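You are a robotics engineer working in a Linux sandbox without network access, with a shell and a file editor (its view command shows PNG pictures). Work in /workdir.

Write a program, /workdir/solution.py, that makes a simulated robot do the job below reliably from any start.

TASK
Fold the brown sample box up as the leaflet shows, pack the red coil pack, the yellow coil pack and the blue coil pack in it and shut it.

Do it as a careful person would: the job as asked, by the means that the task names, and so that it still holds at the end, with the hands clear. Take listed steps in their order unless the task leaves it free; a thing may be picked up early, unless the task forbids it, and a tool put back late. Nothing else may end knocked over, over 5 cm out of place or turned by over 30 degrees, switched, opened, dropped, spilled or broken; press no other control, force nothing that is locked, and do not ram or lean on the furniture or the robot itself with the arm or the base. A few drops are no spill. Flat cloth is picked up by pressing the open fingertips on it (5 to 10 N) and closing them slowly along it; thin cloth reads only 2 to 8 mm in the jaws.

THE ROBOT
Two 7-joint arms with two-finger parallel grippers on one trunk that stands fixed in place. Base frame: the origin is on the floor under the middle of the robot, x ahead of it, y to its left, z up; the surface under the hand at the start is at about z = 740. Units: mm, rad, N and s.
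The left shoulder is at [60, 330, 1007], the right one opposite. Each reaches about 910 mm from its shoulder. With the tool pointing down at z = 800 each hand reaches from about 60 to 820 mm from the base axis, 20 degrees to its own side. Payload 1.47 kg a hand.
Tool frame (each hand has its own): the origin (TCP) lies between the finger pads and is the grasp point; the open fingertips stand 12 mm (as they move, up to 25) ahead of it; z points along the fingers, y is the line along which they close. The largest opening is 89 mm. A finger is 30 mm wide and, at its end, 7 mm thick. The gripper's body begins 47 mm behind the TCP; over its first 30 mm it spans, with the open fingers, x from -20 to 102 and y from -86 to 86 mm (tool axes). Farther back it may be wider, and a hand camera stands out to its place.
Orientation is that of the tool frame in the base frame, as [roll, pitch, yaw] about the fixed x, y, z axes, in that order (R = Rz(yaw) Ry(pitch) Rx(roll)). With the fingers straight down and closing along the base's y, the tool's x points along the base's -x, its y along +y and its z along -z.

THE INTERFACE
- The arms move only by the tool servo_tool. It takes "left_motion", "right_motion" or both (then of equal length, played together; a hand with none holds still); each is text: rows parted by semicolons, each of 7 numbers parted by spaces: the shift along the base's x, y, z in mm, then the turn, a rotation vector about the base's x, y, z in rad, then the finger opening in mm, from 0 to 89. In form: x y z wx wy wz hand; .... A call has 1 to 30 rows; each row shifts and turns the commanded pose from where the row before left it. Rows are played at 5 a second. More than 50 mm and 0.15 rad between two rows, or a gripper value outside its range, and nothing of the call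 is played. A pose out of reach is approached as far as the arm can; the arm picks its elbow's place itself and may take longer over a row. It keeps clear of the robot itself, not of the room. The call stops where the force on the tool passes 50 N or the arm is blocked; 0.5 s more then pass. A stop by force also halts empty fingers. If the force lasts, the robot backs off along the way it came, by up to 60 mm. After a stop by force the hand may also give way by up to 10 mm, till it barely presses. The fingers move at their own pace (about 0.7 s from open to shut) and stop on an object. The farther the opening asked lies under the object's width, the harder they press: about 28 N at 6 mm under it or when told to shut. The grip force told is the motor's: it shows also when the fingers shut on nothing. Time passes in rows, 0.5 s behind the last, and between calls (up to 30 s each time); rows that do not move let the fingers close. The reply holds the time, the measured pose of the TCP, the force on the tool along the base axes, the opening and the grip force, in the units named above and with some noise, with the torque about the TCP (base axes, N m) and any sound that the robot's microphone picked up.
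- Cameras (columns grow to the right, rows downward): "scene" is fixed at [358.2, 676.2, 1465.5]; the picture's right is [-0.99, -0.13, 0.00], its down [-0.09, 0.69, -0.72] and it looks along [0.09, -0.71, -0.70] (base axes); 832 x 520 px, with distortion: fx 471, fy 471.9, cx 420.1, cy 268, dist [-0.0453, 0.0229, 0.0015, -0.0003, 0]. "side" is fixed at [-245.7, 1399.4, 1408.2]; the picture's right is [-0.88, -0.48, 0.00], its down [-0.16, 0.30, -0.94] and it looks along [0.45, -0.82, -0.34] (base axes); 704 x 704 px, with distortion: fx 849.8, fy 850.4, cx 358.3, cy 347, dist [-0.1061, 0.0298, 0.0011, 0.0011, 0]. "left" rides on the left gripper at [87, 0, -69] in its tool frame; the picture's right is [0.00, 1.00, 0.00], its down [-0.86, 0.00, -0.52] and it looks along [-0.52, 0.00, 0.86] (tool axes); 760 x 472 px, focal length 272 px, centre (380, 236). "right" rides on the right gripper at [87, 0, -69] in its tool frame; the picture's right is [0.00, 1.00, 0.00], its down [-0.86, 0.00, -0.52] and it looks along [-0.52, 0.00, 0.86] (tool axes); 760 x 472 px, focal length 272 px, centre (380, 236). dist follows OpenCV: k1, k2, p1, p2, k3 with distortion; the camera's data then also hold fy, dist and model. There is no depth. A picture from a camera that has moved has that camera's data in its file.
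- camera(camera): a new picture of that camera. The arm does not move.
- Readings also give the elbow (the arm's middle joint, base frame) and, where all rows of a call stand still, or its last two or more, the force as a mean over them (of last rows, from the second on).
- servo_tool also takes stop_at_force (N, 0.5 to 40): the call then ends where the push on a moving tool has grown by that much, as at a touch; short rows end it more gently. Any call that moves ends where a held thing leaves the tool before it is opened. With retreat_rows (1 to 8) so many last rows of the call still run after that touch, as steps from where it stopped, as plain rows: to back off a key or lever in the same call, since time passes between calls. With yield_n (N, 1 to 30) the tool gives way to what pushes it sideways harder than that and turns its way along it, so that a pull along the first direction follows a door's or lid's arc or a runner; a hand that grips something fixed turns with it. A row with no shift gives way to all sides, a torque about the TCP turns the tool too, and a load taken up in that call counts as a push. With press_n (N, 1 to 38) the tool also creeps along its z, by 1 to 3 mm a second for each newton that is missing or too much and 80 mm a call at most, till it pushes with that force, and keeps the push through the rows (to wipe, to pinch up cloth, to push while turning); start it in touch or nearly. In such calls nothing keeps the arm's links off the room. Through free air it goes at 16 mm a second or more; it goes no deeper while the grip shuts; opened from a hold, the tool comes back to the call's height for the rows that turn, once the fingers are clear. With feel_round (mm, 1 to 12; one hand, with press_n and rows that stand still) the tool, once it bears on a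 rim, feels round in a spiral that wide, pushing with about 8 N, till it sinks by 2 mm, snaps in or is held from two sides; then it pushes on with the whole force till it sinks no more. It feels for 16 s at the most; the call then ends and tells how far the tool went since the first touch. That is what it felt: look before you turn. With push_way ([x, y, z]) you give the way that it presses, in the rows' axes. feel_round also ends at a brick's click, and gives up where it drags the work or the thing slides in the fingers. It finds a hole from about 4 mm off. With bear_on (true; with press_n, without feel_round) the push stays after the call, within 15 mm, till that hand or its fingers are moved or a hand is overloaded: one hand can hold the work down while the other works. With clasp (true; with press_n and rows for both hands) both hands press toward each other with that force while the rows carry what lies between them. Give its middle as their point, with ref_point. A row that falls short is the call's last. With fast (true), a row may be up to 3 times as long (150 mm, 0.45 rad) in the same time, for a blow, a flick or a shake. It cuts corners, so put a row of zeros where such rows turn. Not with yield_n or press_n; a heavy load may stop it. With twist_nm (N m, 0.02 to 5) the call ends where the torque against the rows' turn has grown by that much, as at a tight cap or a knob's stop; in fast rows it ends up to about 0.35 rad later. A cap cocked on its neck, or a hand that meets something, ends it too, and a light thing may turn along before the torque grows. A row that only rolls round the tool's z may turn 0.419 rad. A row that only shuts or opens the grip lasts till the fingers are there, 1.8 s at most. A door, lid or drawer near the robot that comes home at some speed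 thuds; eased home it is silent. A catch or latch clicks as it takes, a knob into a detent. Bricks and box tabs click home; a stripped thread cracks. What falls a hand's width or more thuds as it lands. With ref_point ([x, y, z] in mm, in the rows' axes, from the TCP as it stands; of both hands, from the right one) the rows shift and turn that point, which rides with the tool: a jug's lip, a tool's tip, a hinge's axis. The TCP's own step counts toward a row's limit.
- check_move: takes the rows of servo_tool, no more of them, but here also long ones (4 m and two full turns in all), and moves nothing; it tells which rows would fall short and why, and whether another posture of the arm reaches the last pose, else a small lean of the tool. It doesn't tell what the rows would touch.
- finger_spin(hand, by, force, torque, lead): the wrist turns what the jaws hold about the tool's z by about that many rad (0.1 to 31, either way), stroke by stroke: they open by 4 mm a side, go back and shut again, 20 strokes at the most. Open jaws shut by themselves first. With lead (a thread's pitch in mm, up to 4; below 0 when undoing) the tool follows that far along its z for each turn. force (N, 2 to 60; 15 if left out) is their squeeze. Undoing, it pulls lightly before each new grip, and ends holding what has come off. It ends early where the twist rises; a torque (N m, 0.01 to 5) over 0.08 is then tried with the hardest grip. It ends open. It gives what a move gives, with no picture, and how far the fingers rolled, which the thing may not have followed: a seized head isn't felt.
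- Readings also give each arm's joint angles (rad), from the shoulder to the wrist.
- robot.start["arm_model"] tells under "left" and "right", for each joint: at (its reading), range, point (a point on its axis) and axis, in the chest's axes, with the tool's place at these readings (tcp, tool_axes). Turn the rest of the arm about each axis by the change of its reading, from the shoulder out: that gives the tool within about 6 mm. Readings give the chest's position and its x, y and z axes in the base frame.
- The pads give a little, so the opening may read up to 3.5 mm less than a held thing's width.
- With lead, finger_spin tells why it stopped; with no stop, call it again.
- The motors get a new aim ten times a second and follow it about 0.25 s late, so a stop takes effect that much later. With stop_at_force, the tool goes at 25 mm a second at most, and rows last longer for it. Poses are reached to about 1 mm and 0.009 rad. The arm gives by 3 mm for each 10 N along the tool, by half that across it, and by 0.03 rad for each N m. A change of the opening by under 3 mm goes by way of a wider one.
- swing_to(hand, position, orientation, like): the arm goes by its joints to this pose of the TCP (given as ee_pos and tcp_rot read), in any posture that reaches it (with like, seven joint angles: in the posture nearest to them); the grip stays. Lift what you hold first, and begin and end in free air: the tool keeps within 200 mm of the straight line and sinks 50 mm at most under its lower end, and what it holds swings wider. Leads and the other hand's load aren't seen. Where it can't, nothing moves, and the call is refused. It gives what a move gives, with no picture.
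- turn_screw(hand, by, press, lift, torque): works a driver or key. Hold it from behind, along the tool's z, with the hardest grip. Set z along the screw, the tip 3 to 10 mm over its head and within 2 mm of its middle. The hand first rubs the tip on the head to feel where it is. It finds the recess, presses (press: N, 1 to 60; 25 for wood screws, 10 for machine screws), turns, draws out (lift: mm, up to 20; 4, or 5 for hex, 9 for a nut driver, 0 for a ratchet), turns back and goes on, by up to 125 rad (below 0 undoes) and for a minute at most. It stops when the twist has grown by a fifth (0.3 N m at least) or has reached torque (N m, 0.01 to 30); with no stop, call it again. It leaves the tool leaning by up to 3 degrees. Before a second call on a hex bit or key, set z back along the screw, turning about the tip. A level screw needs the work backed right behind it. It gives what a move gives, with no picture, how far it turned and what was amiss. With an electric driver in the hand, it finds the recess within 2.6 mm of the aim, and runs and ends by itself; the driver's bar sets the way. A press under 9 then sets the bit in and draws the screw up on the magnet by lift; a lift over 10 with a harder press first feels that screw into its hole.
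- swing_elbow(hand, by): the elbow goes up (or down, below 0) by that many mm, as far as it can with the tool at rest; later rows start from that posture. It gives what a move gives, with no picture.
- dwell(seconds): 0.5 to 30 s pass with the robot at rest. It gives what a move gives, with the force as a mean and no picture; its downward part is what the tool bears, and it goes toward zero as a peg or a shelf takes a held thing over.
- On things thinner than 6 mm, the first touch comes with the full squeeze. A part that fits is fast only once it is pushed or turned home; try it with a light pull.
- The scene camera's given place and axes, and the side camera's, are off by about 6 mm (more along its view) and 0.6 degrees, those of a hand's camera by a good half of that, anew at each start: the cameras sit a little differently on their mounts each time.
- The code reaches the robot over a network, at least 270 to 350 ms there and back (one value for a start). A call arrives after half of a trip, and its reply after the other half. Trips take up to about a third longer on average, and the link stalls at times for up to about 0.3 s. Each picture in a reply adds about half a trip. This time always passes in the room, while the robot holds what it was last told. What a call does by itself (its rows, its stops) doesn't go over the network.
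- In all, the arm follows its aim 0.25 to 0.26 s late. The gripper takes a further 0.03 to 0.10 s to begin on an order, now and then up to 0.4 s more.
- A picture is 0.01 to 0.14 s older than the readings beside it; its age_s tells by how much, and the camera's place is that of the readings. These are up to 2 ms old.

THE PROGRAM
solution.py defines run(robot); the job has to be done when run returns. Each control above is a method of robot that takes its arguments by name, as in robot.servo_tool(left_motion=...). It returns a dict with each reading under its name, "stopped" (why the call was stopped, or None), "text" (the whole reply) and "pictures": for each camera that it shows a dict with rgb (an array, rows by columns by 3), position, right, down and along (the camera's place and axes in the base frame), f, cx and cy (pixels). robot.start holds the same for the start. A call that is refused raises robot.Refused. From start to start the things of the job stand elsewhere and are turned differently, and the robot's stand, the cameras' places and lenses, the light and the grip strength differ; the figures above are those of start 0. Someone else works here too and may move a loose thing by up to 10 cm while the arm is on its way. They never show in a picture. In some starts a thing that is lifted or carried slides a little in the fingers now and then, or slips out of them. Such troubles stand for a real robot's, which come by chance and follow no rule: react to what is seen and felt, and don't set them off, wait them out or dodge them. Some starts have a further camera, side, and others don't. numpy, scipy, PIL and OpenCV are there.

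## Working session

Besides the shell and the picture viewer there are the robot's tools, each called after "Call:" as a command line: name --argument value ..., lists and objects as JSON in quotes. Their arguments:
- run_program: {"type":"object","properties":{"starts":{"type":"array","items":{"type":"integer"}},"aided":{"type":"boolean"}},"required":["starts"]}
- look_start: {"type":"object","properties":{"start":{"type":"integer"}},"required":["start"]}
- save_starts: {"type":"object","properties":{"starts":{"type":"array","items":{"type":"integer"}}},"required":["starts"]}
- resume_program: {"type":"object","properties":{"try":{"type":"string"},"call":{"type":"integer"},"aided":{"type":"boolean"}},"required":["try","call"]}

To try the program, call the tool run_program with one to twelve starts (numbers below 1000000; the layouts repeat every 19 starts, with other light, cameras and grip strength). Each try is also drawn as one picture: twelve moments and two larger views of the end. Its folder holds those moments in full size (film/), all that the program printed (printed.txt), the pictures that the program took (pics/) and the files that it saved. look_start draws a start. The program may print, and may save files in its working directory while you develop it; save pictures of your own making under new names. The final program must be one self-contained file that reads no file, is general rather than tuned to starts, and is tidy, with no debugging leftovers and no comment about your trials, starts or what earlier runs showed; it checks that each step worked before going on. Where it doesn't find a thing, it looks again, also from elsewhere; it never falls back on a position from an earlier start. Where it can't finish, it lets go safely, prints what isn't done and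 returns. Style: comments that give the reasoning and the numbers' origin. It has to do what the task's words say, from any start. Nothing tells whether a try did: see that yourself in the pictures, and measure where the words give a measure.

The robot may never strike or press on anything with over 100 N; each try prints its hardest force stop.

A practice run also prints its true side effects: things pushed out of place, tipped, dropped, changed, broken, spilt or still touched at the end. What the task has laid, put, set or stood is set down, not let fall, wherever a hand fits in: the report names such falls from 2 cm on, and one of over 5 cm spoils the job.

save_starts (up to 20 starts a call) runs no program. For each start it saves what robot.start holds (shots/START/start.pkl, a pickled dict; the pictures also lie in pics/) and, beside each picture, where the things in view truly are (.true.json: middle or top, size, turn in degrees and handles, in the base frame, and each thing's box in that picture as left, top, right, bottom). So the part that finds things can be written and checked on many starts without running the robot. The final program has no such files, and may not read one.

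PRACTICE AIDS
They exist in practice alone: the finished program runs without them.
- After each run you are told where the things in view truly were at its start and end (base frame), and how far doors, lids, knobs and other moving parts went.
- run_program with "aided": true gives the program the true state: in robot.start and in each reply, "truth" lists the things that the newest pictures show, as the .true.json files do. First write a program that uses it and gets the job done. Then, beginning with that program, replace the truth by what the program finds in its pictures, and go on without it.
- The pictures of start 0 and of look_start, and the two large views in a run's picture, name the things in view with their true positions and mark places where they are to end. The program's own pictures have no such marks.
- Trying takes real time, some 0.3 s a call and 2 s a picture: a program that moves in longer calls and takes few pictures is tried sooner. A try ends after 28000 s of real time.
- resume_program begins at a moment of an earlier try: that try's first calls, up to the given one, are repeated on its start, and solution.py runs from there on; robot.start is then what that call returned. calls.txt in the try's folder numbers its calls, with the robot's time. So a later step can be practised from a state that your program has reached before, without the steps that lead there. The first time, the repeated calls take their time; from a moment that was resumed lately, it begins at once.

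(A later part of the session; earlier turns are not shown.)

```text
truly, at the end (base frame, mm): brown sample box middle [417.0, 153.0, 741.0], turned -2.0 degrees; red coil pack middle [415.0, 108.0, 754.0], turned -2.0 degrees; brown sample box inside top [417.0, 155.0, 743.0], turned -2.0 degrees; yellow coil pack middle [418.0, 156.0, 754.0], turned -2.0 degrees; blue coil pack middle [416.0, 210.0, 754.0], turned -1.0 degrees; brown sample box wall top middle [415.0, 65.0, 790.0], turned to 88.5 degrees (shut 90.0, open 0.0); brown sample box front wall middle [415.0, 61.0, 766.0], turned to 89.4 degrees (shut 90.0, open 0.0); brown sample box inner wall middle [415.0, 68.0, 766.0], turned to 90.6 degrees (shut 90.0, open 0.0); brown sample box lid flap middle [415.0, 73.0, 763.0], turned to 85.1 degrees (shut 90.0, open 0.0); brown sample box left front ear middle [358.0, 66.0, 766.0], turned to 89.6 degrees (shut 90.0, open 0.0); brown sample box right front ear middle [472.0, 63.0, 766.0], turned to 89.6 degrees (shut 90.0, open 0.0); brown sample box lid middle [417.0, 160.0, 786.0], turned to 94.7 degrees (shut 90.0, open 0.0); brown sample box left lid wing middle [336.0, 160.0, 767.0], turned to 92.7 degrees (shut 90.0, open 0.0); brown sample box left side middle [331.0, 155.0, 766.0], turned to 89.9 degrees (shut 90.0, open 0.0); brown sample box right side middle [504.0, 151.0, 766.0], turned to 89.9 degrees (shut 90.0, open 0.0); brown sample box right lid wing middle [499.0, 155.0, 767.0], turned to 90.1 degrees (shut 90.0, open 0.0)
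truly, parts that move: brown sample box back wall turns from 90 (shut) to 0 (open) degrees: -0 at the start, -0.2 to 90.5 on the way, 87.5 at the end; brown sample box left side turns from 90 (shut) to 0 (open) degrees: 0 at the start, 0 to 157.7 on the way, 89.9 at the end; brown sample box left back ear turns from 90 (shut) to 0 (open) degrees: 0 at the start, -68.6 to 140 on the way, 89.4 at the end; brown sample box right side turns from 90 (shut) to 0 (open) degrees: 0 at the start, 0 to 153.9 on the way, 89.9 at the end; brown sample box right back ear turns from 90 (shut) to 0 (open) degrees: 0 at the start, -56 to 135.6 on the way, 89.4 at the end; brown sample box front wall turns from 90 (shut) to 0 (open) degrees: -0 at the start, -0.1 to 90.5 on the way, 89.4 at the end; brown sample box lid turns from 90 (shut) to 0 (open) degrees: 0 at the start, -1.4 to 94.7 on the way, 94.7 at the end; brown sample box wall top turns from 90 (shut) to 0 (open) degrees: -0 at the start, -0 to 97.8 on the way, 88.5 at the end
The box is folded, packed and shut.

start 639: the program ran to its end; ended at 1103 s after 535 calls; force stops 0; side effects: none; picture: runs/062_start639/film.png
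truly, at the start (base frame, mm): brown sample box middle [354.0, 6.0, 741.0], turned 9.0 degrees; red coil pack middle [447.0, -305.0, 757.0], turned 90.0 degrees; brown sample box inside top [354.0, 8.0, 743.0], turned 9.0 degrees; yellow coil pack middle [381.0, -302.0, 757.0], turned 85.0 degrees; blue coil pack middle [315.0, -299.0, 757.0], turned 89.0 degrees; brown sample box front wall middle [372.0, -108.0, 741.0], turned to -0.0 degrees (shut 90.0, open 0.0); brown sample box right side middle [463.0, 24.0, 741.0], turned to 0.0 degrees (shut 90.0, open 0.0); sample board middle [381.0, -302.0, 743.0], turned 88.0 degrees; brown sample box wall top middle [376.0, -135.0, 741.0], turned to -0.0 degrees (shut 90.0, open 0.0); brown sample box right front ear middle [481.0, -92.0, 741.0], turned to -0.0 degrees (shut 90.0, open 0.0); brown sample box inner wall middle [380.0, -162.0, 741.0], turned to 0.0 degrees (shut 90.0, open 0.0); brown sample box left side middle [245.0, -11.0, 741.0], turned to 0.0 degrees (shut 90.0, open 0.0); brown sample box back wall middle [336.0, 121.0, 741.0], turned to -0.0 degrees (shut 90.0, open 0.0); brown sample box left front ear middle [263.0, -127.0, 741.0], turned to -0.0 degrees (shut 90.0, open 0.0); brown sample box right back ear middle [445.0, 137.0, 741.0], turned to 0.0 degrees (shut 90.0, open 0.0); brown sample box left back ear middle [227.0, 103.0, 741.0], turned to 0.0 degrees (shut 90.0, open 0.0)
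truly, at the end (base frame, mm): brown sample box middle [364.0, 213.0, 741.0], turned -4.0 degrees; red coil pack middle [366.0, 170.0, 754.0], turned 177.0 degrees; brown sample box inside top [364.0, 215.0, 743.0], turned -4.0 degrees; yellow coil pack middle [364.0, 220.0, 754.0], turned 177.0 degrees; blue coil pack middle [371.0, 273.0, 754.0], turned 176.0 degrees; brown sample box wall top middle [358.0, 125.0, 790.0], turned to 88.4 degrees (shut 90.0, open 0.0); brown sample box front wall middle [358.0, 122.0, 766.0], turned to 89.4 degrees (shut 90.0, open 0.0); brown sample box inner wall middle [358.0, 129.0, 766.0], turned to 90.8 degrees (shut 90.0, open 0.0); brown sample box lid flap middle [358.0, 133.0, 763.0], turned to 85.0 degrees (shut 90.0, open 0.0); brown sample box right front ear middle [415.0, 121.0, 766.0], turned to 89.6 degrees (shut 90.0, open 0.0); brown sample box left front ear middle [301.0, 129.0, 765.0], turned to 89.6 degrees (shut 90.0, open 0.0); brown sample box lid middle [364.0, 220.0, 786.0], turned to 94.7 degrees (shut 90.0, open 0.0); brown sample box right side middle [450.0, 208.0, 766.0], turned to 89.7 degrees (shut 90.0, open 0.0); brown sample box right lid wing middle [446.0, 213.0, 767.0], turned to 90.2 degrees (shut 90.0, open 0.0); brown sample box left side middle [278.0, 219.0, 766.0], turned to 91.0 degrees (shut 90.0, open 0.0); brown sample box left lid wing middle [283.0, 223.0, 767.0], turned to 91.7 degrees (shut 90.0, open 0.0)
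truly, parts that move: brown sample box front wall turns from 90 (shut) to 0 (open) degrees: -0 at the start, -0.1 to 90.7 on the way, 89.4 at the end; brown sample box right side turns from 90 (shut) to 0 (open) degrees: 0 at the start, 0 to 151.4 on the way, 89.7 at the end; brown sample box wall top turns from 90 (shut) to 0 (open) degrees: -0 at the start, -0 to 98.1 on the way, 88.4 at the end; brown sample box right front ear turns from 90 (shut) to 0 (open) degrees: -0 at the start, -47.3 to 139.7 on the way, 89.6 at the end; brown sample box inner wall turns from 90 (shut) to 0 (open) degrees: 0 at the start, 0 to 108.8 on the way, 90.8 at the end; brown sample box left side turns from 90 (shut) to 0 (open) degrees: 0 at the start, 0 to 154.1 on the way, 91 at the end; brown sample box back wall turns from 90 (shut) to 0 (open) degrees: -0 at the start, -0 to 90.5 on the way, 87.5 at the end; brown sample box left front ear turns from 90 (shut) to 0 (open) degrees: -0 at the start, -57 to 139.8 on the way, 89.6 at the end
The box is folded, packed and shut.

start 640: the program ran to its end; ended at 1161 s after 548 calls; force stops 1, the hardest at 50 N; side effects: none; picture: runs/062_start640/film.png
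truly, at the start (base frame, mm): brown sample box middle [438.0, 199.0, 741.0], turned -13.0 degrees; red coil pack middle [455.0, -180.0, 757.0], turned -65.0 degrees; brown sample box inside top [438.0, 200.0, 743.0], turned -13.0 degrees; yellow coil pack middle [516.0, -154.0, 757.0], turned -70.0 degrees; blue coil pack middle [577.0, -128.0, 757.0], turned -66.0 degrees; sample board middle [516.0, -154.0, 743.0], turned -67.0 degrees; brown sample box left side middle [330.0, 224.0, 741.0], turned to 0.0 degrees (shut 90.0, open 0.0); brown sample box front wall middle [412.0, 86.0, 741.0], turned to -0.0 degrees (shut 90.0, open 0.0); brown sample box back wall middle [464.0, 312.0, 741.0], turned to -0.0 degrees (shut 90.0, open 0.0); brown sample box right side middle [546.0, 174.0, 741.0], turned to 0.0 degrees (shut 90.0, open 0.0); brown sample box inner wall middle [399.0, 33.0, 741.0], turned to 0.0 degrees (shut 90.0, open 0.0); brown sample box wall top middle [405.0, 59.0, 741.0], turned to -0.0 degrees (shut 90.0, open 0.0); brown sample box left front ear middle [304.0, 109.0, 741.0], turned to -0.0 degrees (shut 90.0, open 0.0); brown sample box left back ear middle [356.0, 336.0, 741.0], turned to 0.0 degrees (shut 90.0, open 0.0); brown sample box right front ear middle [519.0, 59.0, 741.0], turned to -0.0 degrees (shut 90.0, open 0.0); brown sample box right back ear middle [571.0, 286.0, 741.0], turned to 0.0 degrees (shut 90.0, open 0.0)
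truly, at the end (base frame, mm): brown sample box middle [414.0, 144.0, 741.0], turned -1.0 degrees; red coil pack middle [414.0, 101.0, 754.0], turned -1.0 degrees; brown sample box inside top [414.0, 146.0, 743.0], turned -1.0 degrees; yellow coil pack middle [415.0, 150.0, 754.0], turned -1.0 degrees; blue coil pack middle [416.0, 205.0, 754.0], turned -1.0 degrees; brown sample box wall top middle [413.0, 56.0, 790.0], turned to 88.5 degrees (shut 90.0, open 0.0); brown sample box front wall middle [413.0, 53.0, 766.0], turned to 89.4 degrees (shut 90.0, open 0.0); brown sample box inner wall middle [413.0, 60.0, 766.0], turned to 90.7 degrees (shut 90.0, open 0.0); brown sample box lid flap middle [413.0, 64.0, 763.0], turned to 85.0 degrees (shut 90.0, open 0.0); brown sample box right front ear middle [470.0, 55.0, 765.0], turned to 89.6 degrees (shut 90.0, open 0.0); brown sample box left front ear middle [356.0, 57.0, 765.0], turned to 89.6 degrees (shut 90.0, open 0.0); brown sample box lid middle [414.0, 151.0, 786.0], turned to 94.7 degrees (shut 90.0, open 0.0); brown sample box right side middle [500.0, 143.0, 766.0], turned to 90.9 degrees (shut 90.0, open 0.0); brown sample box right lid wing middle [496.0, 148.0, 767.0], turned to 89.1 degrees (shut 90.0, open 0.0); brown sample box left side middle [327.0, 145.0, 766.0], turned to 90.4 degrees (shut 90.0, open 0.0); brown sample box left lid wing middle [332.0, 150.0, 767.0], turned to 91.5 degrees (shut 90.0, open 0.0)
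truly, parts that move: brown sample box left side turns from 90 (shut) to 0 (open) degrees: 0 at the start, 0 to 157.8 on the way, 90.4 at the end; brown sample box front wall turns from 90 (shut) to 0 (open) degrees: -0 at the start, -0.1 to 90.5 on the way, 89.4 at the end; brown sample box back wall turns from 90 (shut) to 0 (open) degrees: -0 at the start, -0 to 90.5 on the way, 87.5 at the end; brown sample box right side turns from 90 (shut) to 0 (open) degrees: 0 at the start, 0 to 157.8 on the way, 90.9 at the end; brown sample box inner wall turns from 90 (shut) to 0 (open) degrees: 0 at the start, 0 to 109.7 on the way, 90.7 at the end; brown sample box wall top turns from 90 (shut) to 0 (open) degrees: -0 at the start, -0 to 98.4 on the way, 88.5 at the end; brown sample box left front ear turns from 90 (shut) to 0 (open) degrees: -0 at the start, -69 to 137 on the way, 89.6 at the end; brown sample box left back ear turns from 90 (shut) to 0 (open) degrees: 0 at the start, -69 to 137.8 on the way, 89.4 at the end
Could not fold the front wall up and roll it over: the hand ran against something.
The box is folded, packed and shut.

start 641: the program ran to its end; ended at 1022 s after 504 calls; force stops 0; side effects: none; picture: runs/062_start641/film.png
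truly, at the start (base frame, mm): brown sample box middle [356.0, 130.0, 741.0], turned 10.0 degrees; red coil pack middle [355.0, -323.0, 757.0], turned -33.0 degrees; brown sample box inside top [355.0, 132.0, 743.0], turned 10.0 degrees; yellow coil pack middle [394.0, -269.0, 757.0], turned -38.0 degrees; blue coil pack middle [432.0, -215.0, 757.0], turned -34.0 degrees; box leaflet middle [693.0, 147.0, 873.0], turned -94.0 degrees; brown sample box right front ear middle [484.0, 33.0, 741.0], turned to -0.0 degrees (shut 90.0, open 0.0); brown sample box right side middle [465.0, 149.0, 741.0], turned to 0.0 degrees (shut 90.0, open 0.0); sample board middle [394.0, -269.0, 743.0], turned -35.0 degrees; brown sample box front wall middle [375.0, 16.0, 741.0], turned to -0.0 degrees (shut 90.0, open 0.0); brown sample box wall top middle [379.0, -11.0, 741.0], turned to -0.0 degrees (shut 90.0, open 0.0); brown sample box inner wall middle [384.0, -37.0, 741.0], turned to 0.0 degrees (shut 90.0, open 0.0); brown sample box right back ear middle [445.0, 262.0, 741.0], turned to 0.0 degrees (shut 90.0, open 0.0); brown sample box back wall middle [336.0, 245.0, 741.0], turned to -0.0 degrees (shut 90.0, open 0.0); brown sample box left front ear middle [266.0, -4.0, 741.0], turned to -0.0 degrees (shut 90.0, open 0.0); brown sample box left side middle [246.0, 112.0, 741.0], turned to 0.0 degrees (shut 90.0, open 0.0)
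truly, at the end (base frame, mm): brown sample box middle [375.0, 131.0, 741.0], turned -1.0 degrees; red coil pack middle [375.0, 85.0, 754.0], turned -1.0 degrees; brown sample box inside top [375.0, 132.0, 743.0], turned -1.0 degrees; yellow coil pack middle [376.0, 138.0, 754.0], turned 0.0 degrees; blue coil pack middle [375.0, 191.0, 754.0], turned 0.0 degrees; brown sample box wall top middle [374.0, 42.0, 790.0], turned to 88.8 degrees (shut 90.0, open 0.0); brown sample box front wall middle [374.0, 39.0, 766.0], turned to 89.4 degrees (shut 90.0, open 0.0); brown sample box inner wall middle [374.0, 46.0, 766.0], turned to 90.4 degrees (shut 90.0, open 0.0); brown sample box lid flap middle [374.0, 51.0, 763.0], turned to 85.0 degrees (shut 90.0, open 0.0); brown sample box right front ear middle [431.0, 42.0, 766.0], turned to 89.6 degrees (shut 90.0, open 0.0); brown sample box left front ear middle [317.0, 43.0, 765.0], turned to 89.6 degrees (shut 90.0, open 0.0); brown sample box lid middle [375.0, 138.0, 786.0], turned to 94.7 degrees (shut 90.0, open 0.0); brown sample box left side middle [289.0, 132.0, 766.0], turned to 90.7 degrees (shut 90.0, open 0.0); brown sample box left lid wing middle [294.0, 136.0, 767.0], turned to 92.2 degrees (shut 90.0, open 0.0); brown sample box right side middle [461.0, 130.0, 766.0], turned to 89.7 degrees (shut 90.0, open 0.0); brown sample box right lid wing middle [457.0, 135.0, 767.0], turned to 89.1 degrees (shut 90.0, open 0.0)
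truly, parts that move: brown sample box right front ear turns from 90 (shut) to 0 (open) degrees: -0 at the start, -51.5 to 140.3 on the way, 89.6 at the end; brown sample box right side turns from 90 (shut) to 0 (open) degrees: 0 at the start, 0 to 152.5 on the way, 89.7 at the end; brown sample box front wall turns from 90 (shut) to 0 (open) degrees: -0 at the start, -0.1 to 90.5 on the way, 89.4 at the end; brown sample box wall top turns from 90 (shut) to 0 (open) degrees: -0 at the start, -0 to 98.1 on the way, 88.8 at the end; brown sample box inner wall turns from 90 (shut) to 0 (open) degrees: 0 at the start, 0 to 109.3 on the way, 90.4 at the end; brown sample box right back ear turns from 90 (shut) to 0 (open) degrees: 0 at the start, -51.4 to 138.4 on the way, 89.4 at the end; brown sample box back wall turns from 90 (shut) to 0 (open) degrees: -0 at the start, -0.3 to 90.5 on the way, 87.5 at the end; brown sample box left front ear turns from 90 (shut) to 0 (open) degrees: -0 at the start, -69.7 to 138 on the way, 89.6 at the end
The box is folded, packed and shut.

start 642: the program ran to its end; ended at 1098 s after 515 calls; force stops 0; side effects: none; picture: runs/062_start642/film.png
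truly, at the start (base frame, mm): brown sample box middle [527.0, 97.0, 741.0], turned -11.0 degrees; red coil pack middle [497.0, -170.0, 757.0], turned -165.0 degrees; brown sample box inside top [527.0, 98.0, 743.0], turned -11.0 degrees; yellow coil pack middle [512.0, -234.0, 757.0], turned -170.0 degrees; blue coil pack middle [526.0, -299.0, 757.0], turned -166.0 degrees; brown sample box left side middle [418.0, 118.0, 741.0], turned to 0.0 degrees (shut 90.0, open 0.0); brown sample box left back ear middle [440.0, 231.0, 741.0], turned to 0.0 degrees (shut 90.0, open 0.0); brown sample box back wall middle [549.0, 210.0, 741.0], turned to -0.0 degrees (shut 90.0, open 0.0); brown sample box left front ear middle [396.0, 2.0, 741.0], turned to -0.0 degrees (shut 90.0, open 0.0); brown sample box left lid wing middle [472.0, 341.0, 741.0], turned to 0.0 degrees (shut 90.0, open 0.0); brown sample box front wall middle [505.0, -17.0, 741.0], turned to -0.0 degrees (shut 90.0, open 0.0); sample board middle [512.0, -234.0, 743.0], turned -167.0 degrees; brown sample box lid middle [570.0, 319.0, 741.0], turned to 0.0 degrees (shut 90.0, open 0.0); brown sample box wall top middle [500.0, -44.0, 741.0], turned to -0.0 degrees (shut 90.0, open 0.0); brown sample box right side middle [636.0, 76.0, 741.0], turned to 0.0 degrees (shut 90.0, open 0.0); brown sample box right back ear middle [657.0, 189.0, 741.0], turned to 0.0 degrees (shut 90.0, open 0.0)
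truly, at the end (base frame, mm): brown sample box middle [468.0, 124.0, 741.0], turned -4.0 degrees; red coil pack middle [464.0, 78.0, 754.0], turned 176.0 degrees; brown sample box inside top [468.0, 125.0, 743.0], turned -4.0 degrees; yellow coil pack middle [469.0, 127.0, 754.0], turned 176.0 degrees; blue coil pack middle [473.0, 182.0, 754.0], turned 176.0 degrees; brown sample box wall top middle [462.0, 35.0, 790.0], turned to 88.8 degrees (shut 90.0, open 0.0); brown sample box front wall middle [462.0, 32.0, 766.0], turned to 89.4 degrees (shut 90.0, open 0.0); brown sample box inner wall middle [462.0, 39.0, 766.0], turned to 90.3 degrees (shut 90.0, open 0.0); brown sample box lid flap middle [463.0, 44.0, 763.0], turned to 85.0 degrees (shut 90.0, open 0.0); brown sample box right front ear middle [519.0, 32.0, 766.0], turned to 89.6 degrees (shut 90.0, open 0.0); brown sample box left front ear middle [405.0, 39.0, 766.0], turned to 89.6 degrees (shut 90.0, open 0.0); brown sample box lid middle [468.0, 131.0, 786.0], turned to 94.7 degrees (shut 90.0, open 0.0); brown sample box left lid wing middle [387.0, 134.0, 767.0], turned to 92.9 degrees (shut 90.0, open 0.0); brown sample box right side middle [554.0, 118.0, 766.0], turned to 90.0 degrees (shut 90.0, open 0.0); brown sample box left side middle [382.0, 129.0, 766.0], turned to 89.9 degrees (shut 90.0, open 0.0); brown sample box right lid wing middle [550.0, 123.0, 767.0], turned to 91.0 degrees (shut 90.0, open 0.0)
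truly, parts that move: brown sample box left side turns from 90 (shut) to 0 (open) degrees: 0 at the start, 0 to 157.6 on the way, 89.9 at the end; brown sample box left back ear turns from 90 (shut) to 0 (open) degrees: 0 at the start, -68.3 to 137.7 on the way, 89.4 at the end; brown sample box back wall turns from 90 (shut) to 0 (open) degrees: -0 at the start, -0 to 90.5 on the way, 87.5 at the end; brown sample box left front ear turns from 90 (shut) to 0 (open) degrees: -0 at the start, -68.3 to 139.1 on the way, 89.6 at the end; brown sample box left lid wing turns from 90 (shut) to 0 (open) degrees: 0 at the start, 0 to 157.8 on the way, 92.9 at the end; brown sample box front wall turns from 90 (shut) to 0 (open) degrees: -0 at the start, -0.1 to 90.6 on the way, 89.4 at the end; brown sample box lid turns from 90 (shut) to 0 (open) degrees: 0 at the start, -1.3 to 94.7 on the way, 94.7 at the end; brown sample box wall top turns from 90 (shut) to 0 (open) degrees: -0 at the start, -0 to 97.7 on the way, 88.8 at the end
The box is folded, packed and shut.

start 643: the program ran to its end; ended at 1027 s after 507 calls; force stops 0; side effects: none; picture: runs/062_start643/film.png
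truly, at the start (base frame, mm): brown sample box middle [411.0, 236.0, 741.0], turned -30.0 degrees; red coil pack middle [518.0, -118.0, 757.0], turned 161.0 degrees; brown sample box inside top [411.0, 238.0, 743.0], turned -30.0 degrees; yellow coil pack middle [495.0, -180.0, 757.0], turned 156.0 degrees; blue coil pack middle [471.0, -242.0, 757.0], turned 160.0 degrees; brown sample box right back ear middle [564.0, 281.0, 741.0], turned to 0.0 degrees (shut 90.0, open 0.0); box leaflet middle [784.0, 155.0, 873.0], turned -85.0 degrees; brown sample box right side middle [506.0, 181.0, 741.0], turned to 0.0 degrees (shut 90.0, open 0.0); brown sample box right lid wing middle [613.0, 384.0, 741.0], turned to 0.0 degrees (shut 90.0, open 0.0); brown sample box back wall middle [468.0, 336.0, 741.0], turned to -0.0 degrees (shut 90.0, open 0.0); brown sample box lid middle [524.0, 432.0, 741.0], turned to 0.0 degrees (shut 90.0, open 0.0); brown sample box right front ear middle [447.0, 79.0, 741.0], turned to -0.0 degrees (shut 90.0, open 0.0); brown sample box left back ear middle [373.0, 391.0, 741.0], turned to 0.0 degrees (shut 90.0, open 0.0); sample board middle [495.0, -180.0, 743.0], turned 159.0 degrees; brown sample box lid flap middle [577.0, 524.0, 741.0], turned to 0.0 degrees (shut 90.0, open 0.0); brown sample box front wall middle [353.0, 136.0, 741.0], turned to -0.0 degrees (shut 90.0, open 0.0)
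truly, at the end (base frame, mm): brown sample box middle [413.0, 146.0, 741.0], turned -1.0 degrees; red coil pack middle [412.0, 96.0, 754.0], turned 179.0 degrees; brown sample box inside top [413.0, 148.0, 743.0], turned -1.0 degrees; yellow coil pack middle [414.0, 150.0, 754.0], turned 180.0 degrees; blue coil pack middle [414.0, 204.0, 754.0], turned 180.0 degrees; brown sample box wall top middle [412.0, 58.0, 790.0], turned to 88.8 degrees (shut 90.0, open 0.0); brown sample box front wall middle [412.0, 54.0, 766.0], turned to 89.4 degrees (shut 90.0, open 0.0); brown sample box inner wall middle [412.0, 61.0, 766.0], turned to 90.4 degrees (shut 90.0, open 0.0); brown sample box lid flap middle [412.0, 66.0, 763.0], turned to 85.1 degrees (shut 90.0, open 0.0); brown sample box left front ear middle [355.0, 58.0, 766.0], turned to 89.6 degrees (shut 90.0, open 0.0); brown sample box right front ear middle [469.0, 57.0, 766.0], turned to 89.6 degrees (shut 90.0, open 0.0); brown sample box lid middle [413.0, 153.0, 786.0], turned to 94.6 degrees (shut 90.0, open 0.0); brown sample box left lid wing middle [332.0, 152.0, 767.0], turned to 92.7 degrees (shut 90.0, open 0.0); brown sample box left side middle [326.0, 147.0, 766.0], turned to 89.9 degrees (shut 90.0, open 0.0); brown sample box right lid wing middle [493.0, 150.0, 767.0], turned to 95.7 degrees (shut 90.0, open 0.0); brown sample box right side middle [500.0, 145.0, 766.0], turned to 89.8 degrees (shut 90.0, open 0.0)
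truly, parts that move: brown sample box right back ear turns from 90 (shut) to 0 (open) degrees: 0 at the start, -54 to 139.5 on the way, 89.4 at the end; brown sample box right side turns from 90 (shut) to 0 (open) degrees: 0 at the start, 0 to 153.3 on the way, 89.8 at the end; brown sample box right lid wing turns from 90 (shut) to 0 (open) degrees: 0 at the start, 0 to 161 on the way, 95.7 at the end; brown sample box back wall turns from 90 (shut) to 0 (open) degrees: -0 at the start, -0.2 to 90.5 on the way, 87.5 at the end; brown sample box lid turns from 90 (shut) to 0 (open) degrees: 0 at the start, -1.5 to 94.7 on the way, 94.6 at the end; brown sample box right front ear turns from 90 (shut) to 0 (open) degrees: -0 at the start, -54 to 136.6 on the way, 89.6 at the end; brown sample box left back ear turns from 90 (shut) to 0 (open) degrees: 0 at the start, -68.1 to 137.9 on the way, 89.4 at the end; brown sample box lid flap turns from 90 (shut) to 0 (open) degrees: 0 at the start, 0 to 116.5 on the way, 85.1 at the end
The box is folded, packed and shut.

start 645: the program ran to its end; ended at 1017 s after 506 calls; force stops 0; side effects: none; picture: runs/062_start645/film.png
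truly, at the start (base frame, mm): brown sample box middle [370.0, 82.0, 741.0], turned -18.0 degrees; red coil pack middle [347.0, -223.0, 757.0], turned -160.0 degrees; brown sample box inside top [370.0, 84.0, 743.0], turned -18.0 degrees; yellow coil pack middle [367.0, -286.0, 757.0], turned -165.0 degrees; blue coil pack middle [388.0, -349.0, 757.0], turned -161.0 degrees; sample board middle [367.0, -286.0, 743.0], turned -162.0 degrees; brown sample box right side middle [475.0, 47.0, 741.0], turned to 0.0 degrees (shut 90.0, open 0.0); brown sample box front wall middle [333.0, -28.0, 741.0], turned to -0.0 degrees (shut 90.0, open 0.0); brown sample box wall top middle [324.0, -53.0, 741.0], turned to -0.0 degrees (shut 90.0, open 0.0); brown sample box right front ear middle [437.0, -64.0, 741.0], turned to -0.0 degrees (shut 90.0, open 0.0); brown sample box left side middle [265.0, 117.0, 741.0], turned to 0.0 degrees (shut 90.0, open 0.0); brown sample box back wall middle [406.0, 192.0, 741.0], turned to -0.0 degrees (shut 90.0, open 0.0); brown sample box inner wall middle [316.0, -79.0, 741.0], turned to 0.0 degrees (shut 90.0, open 0.0); brown sample box right back ear middle [511.0, 157.0, 741.0], turned to 0.0 degrees (shut 90.0, open 0.0); brown sample box left front ear middle [228.0, 6.0, 741.0], turned to -0.0 degrees (shut 90.0, open 0.0); brown sample box left back ear middle [301.0, 227.0, 741.0], turned to 0.0 degrees (shut 90.0, open 0.0)
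truly, at the end (base frame, mm): brown sample box middle [387.0, 130.0, 741.0], turned -1.0 degrees; red coil pack middle [386.0, 85.0, 754.0], turned 179.0 degrees; brown sample box inside top [387.0, 131.0, 743.0], turned -1.0 degrees; yellow coil pack middle [386.0, 137.0, 754.0], turned 179.0 degrees; blue coil pack middle [388.0, 189.0, 754.0], turned -1.0 degrees; brown sample box wall top middle [385.0, 41.0, 790.0], turned to 88.6 degrees (shut 90.0, open 0.0); brown sample box front wall middle [385.0, 38.0, 766.0], turned to 89.4 degrees (shut 90.0, open 0.0); brown sample box inner wall middle [386.0, 45.0, 766.0], turned to 90.5 degrees (shut 90.0, open 0.0); brown sample box lid flap middle [386.0, 49.0, 763.0], turned to 85.1 degrees (shut 90.0, open 0.0); brown sample box right front ear middle [443.0, 40.0, 766.0], turned to 89.6 degrees (shut 90.0, open 0.0); brown sample box left front ear middle [328.0, 42.0, 766.0], turned to 89.6 degrees (shut 90.0, open 0.0); brown sample box lid middle [388.0, 137.0, 786.0], turned to 94.6 degrees (shut 90.0, open 0.0); brown sample box right lid wing middle [467.0, 132.0, 768.0], turned to 96.6 degrees (shut 90.0, open 0.0); brown sample box right side middle [474.0, 128.0, 766.0], turned to 89.9 degrees (shut 90.0, open 0.0); brown sample box left lid wing middle [307.0, 136.0, 767.0], turned to 93.1 degrees (shut 90.0, open 0.0); brown sample box left side middle [301.0, 131.0, 766.0], turned to 89.9 degrees (shut 90.0, open 0.0)
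truly, parts that move: brown sample box right side turns from 90 (shut) to 0 (open) degrees: 0 at the start, 0 to 157.1 on the way, 89.9 at the end; brown sample box front wall turns from 90 (shut) to 0 (open) degrees: -0 at the start, -0.1 to 90.5 on the way, 89.4 at the end; brown sample box wall top turns from 90 (shut) to 0 (open) degrees: -0 at the start, -0 to 98 on the way, 88.6 at the end; brown sample box right front ear turns from 90 (shut) to 0 (open) degrees: -0 at the start, -66.5 to 138 on the way, 89.6 at the end; brown sample box left side turns from 90 (shut) to 0 (open) degrees: 0 at the start, 0 to 158.4 on the way, 89.9 at the end; brown sample box back wall turns from 90 (shut) to 0 (open) degrees: -0 at the start, -0 to 90.5 on the way, 87.5 at the end; brown sample box inner wall turns from 90 (shut) to 0 (open) degrees: 0 at the start, 0 to 109.6 on the way, 90.5 at the end; brown sample box right back ear turns from 90 (shut) to 0 (open) degrees: 0 at the start, -66.5 to 136 on the way, 89.4 at the end
The box is folded, packed and shut.
```

View /workdir/runs/062_start640/film.png

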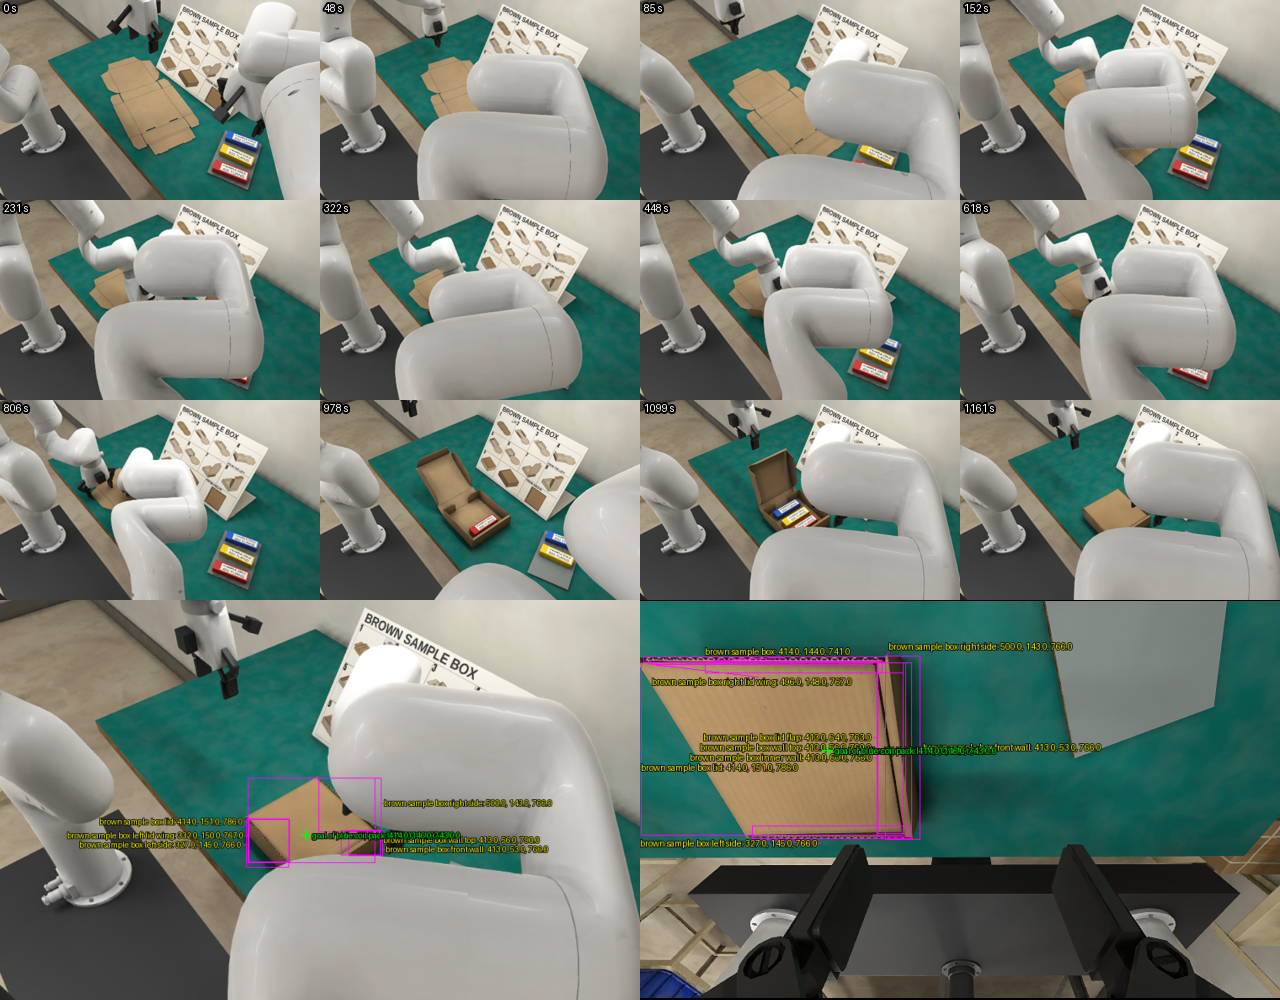

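```bash
cd /workdir; awk 'NR>=135 && NR<=275{printf "%s:%s%.1f ", $1, substr($4,1,2), $2-p} {p=$2}' runs/062_start640/calls.txt; echo; grep -v -E "^[0-9]+ [0-9.]+ s [a-z_]+$" runs/062_start640/calls.txt | head; cmp solution.py runs/062_start640/solution.py && cmp solution.py dev/solution_062.py && echo same
```

```text
135:se4.6 136:se4.0 137:se2.1 138:ca0.4 139:se2.8 140:se1.7 141:se1.5 142:se1.6 143:se4.9 144:se4.1 145:se2.2 146:ca0.4 147:se1.8 148:se1.8 149:se1.3 150:se1.5 151:ca0.5 152:ca0.5 153:se2.0 154:se3.0 155:se1.9 156:se1.7 157:se3.9 158:ca0.4 159:se1.9 160:se1.3 161:se1.4 162:se1.8 163:se1.4 164:se1.6 165:se2.2 166:se1.8 167:se2.1 168:se3.2 169:se1.9 170:se2.1 171:ca0.4 172:se1.7 173:se1.7 174:se1.5 175:se1.5 176:se2.4 177:se1.7 178:se2.2 179:se4.7 180:se2.4 181:se1.9 182:ca0.4 183:se1.6 184:se1.9 185:se1.6 186:se1.4 187:se5.0 188:dw5.8 189:se2.4 190:se1.7 191:ca0.4 192:se1.5 193:se1.8 194:se1.5 195:se1.6 196:se3.6 197:se2.4 198:se2.3 199:se1.7 200:se1.5 201:dw5.9 202:se4.3 203:se2.1 204:se1.6 205:se1.6 206:se1.5 207:se2.5 208:se2.1 209:se1.5 210:se1.5 211:se1.5 212:se1.3 213:se1.7 214:se1.8 215:se1.9 216:se1.5 217:se2.2 218:se2.0 219:se1.7 220:se1.3 221:se1.1 222:se2.9 223:se1.7 224:se1.4 225:se1.7 226:se4.5 227:sw1.7 228:se1.7 229:se3.1 230:sw1.7 231:se3.7 232:se4.5 233:ca0.4 234:ca0.5 235:se2.5 236:se3.1 237:se1.8 238:se1.7 239:se3.9 240:ca0.4 241:se2.0 242:se1.8 243:se1.6 244:se1.6 245:se3.7 246:se2.3 247:se2.3 248:se1.8 249:se1.5 250:dw5.9 251:se3.6 252:se2.2 253:se1.7 254:se1.5 255:se1.4 256:se2.5 257:se2.1 258:se1.4 259:se1.6 260:se1.5 261:se1.5 262:se1.6 263:se1.6 264:se1.1 265:se1.7 266:se1.7 267:se1.7 268:se2.0 269:se1.7 270:se1.8 271:se2.3 272:se3.3 273:se1.7 274:se1.8 275:se2.0 
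same
```

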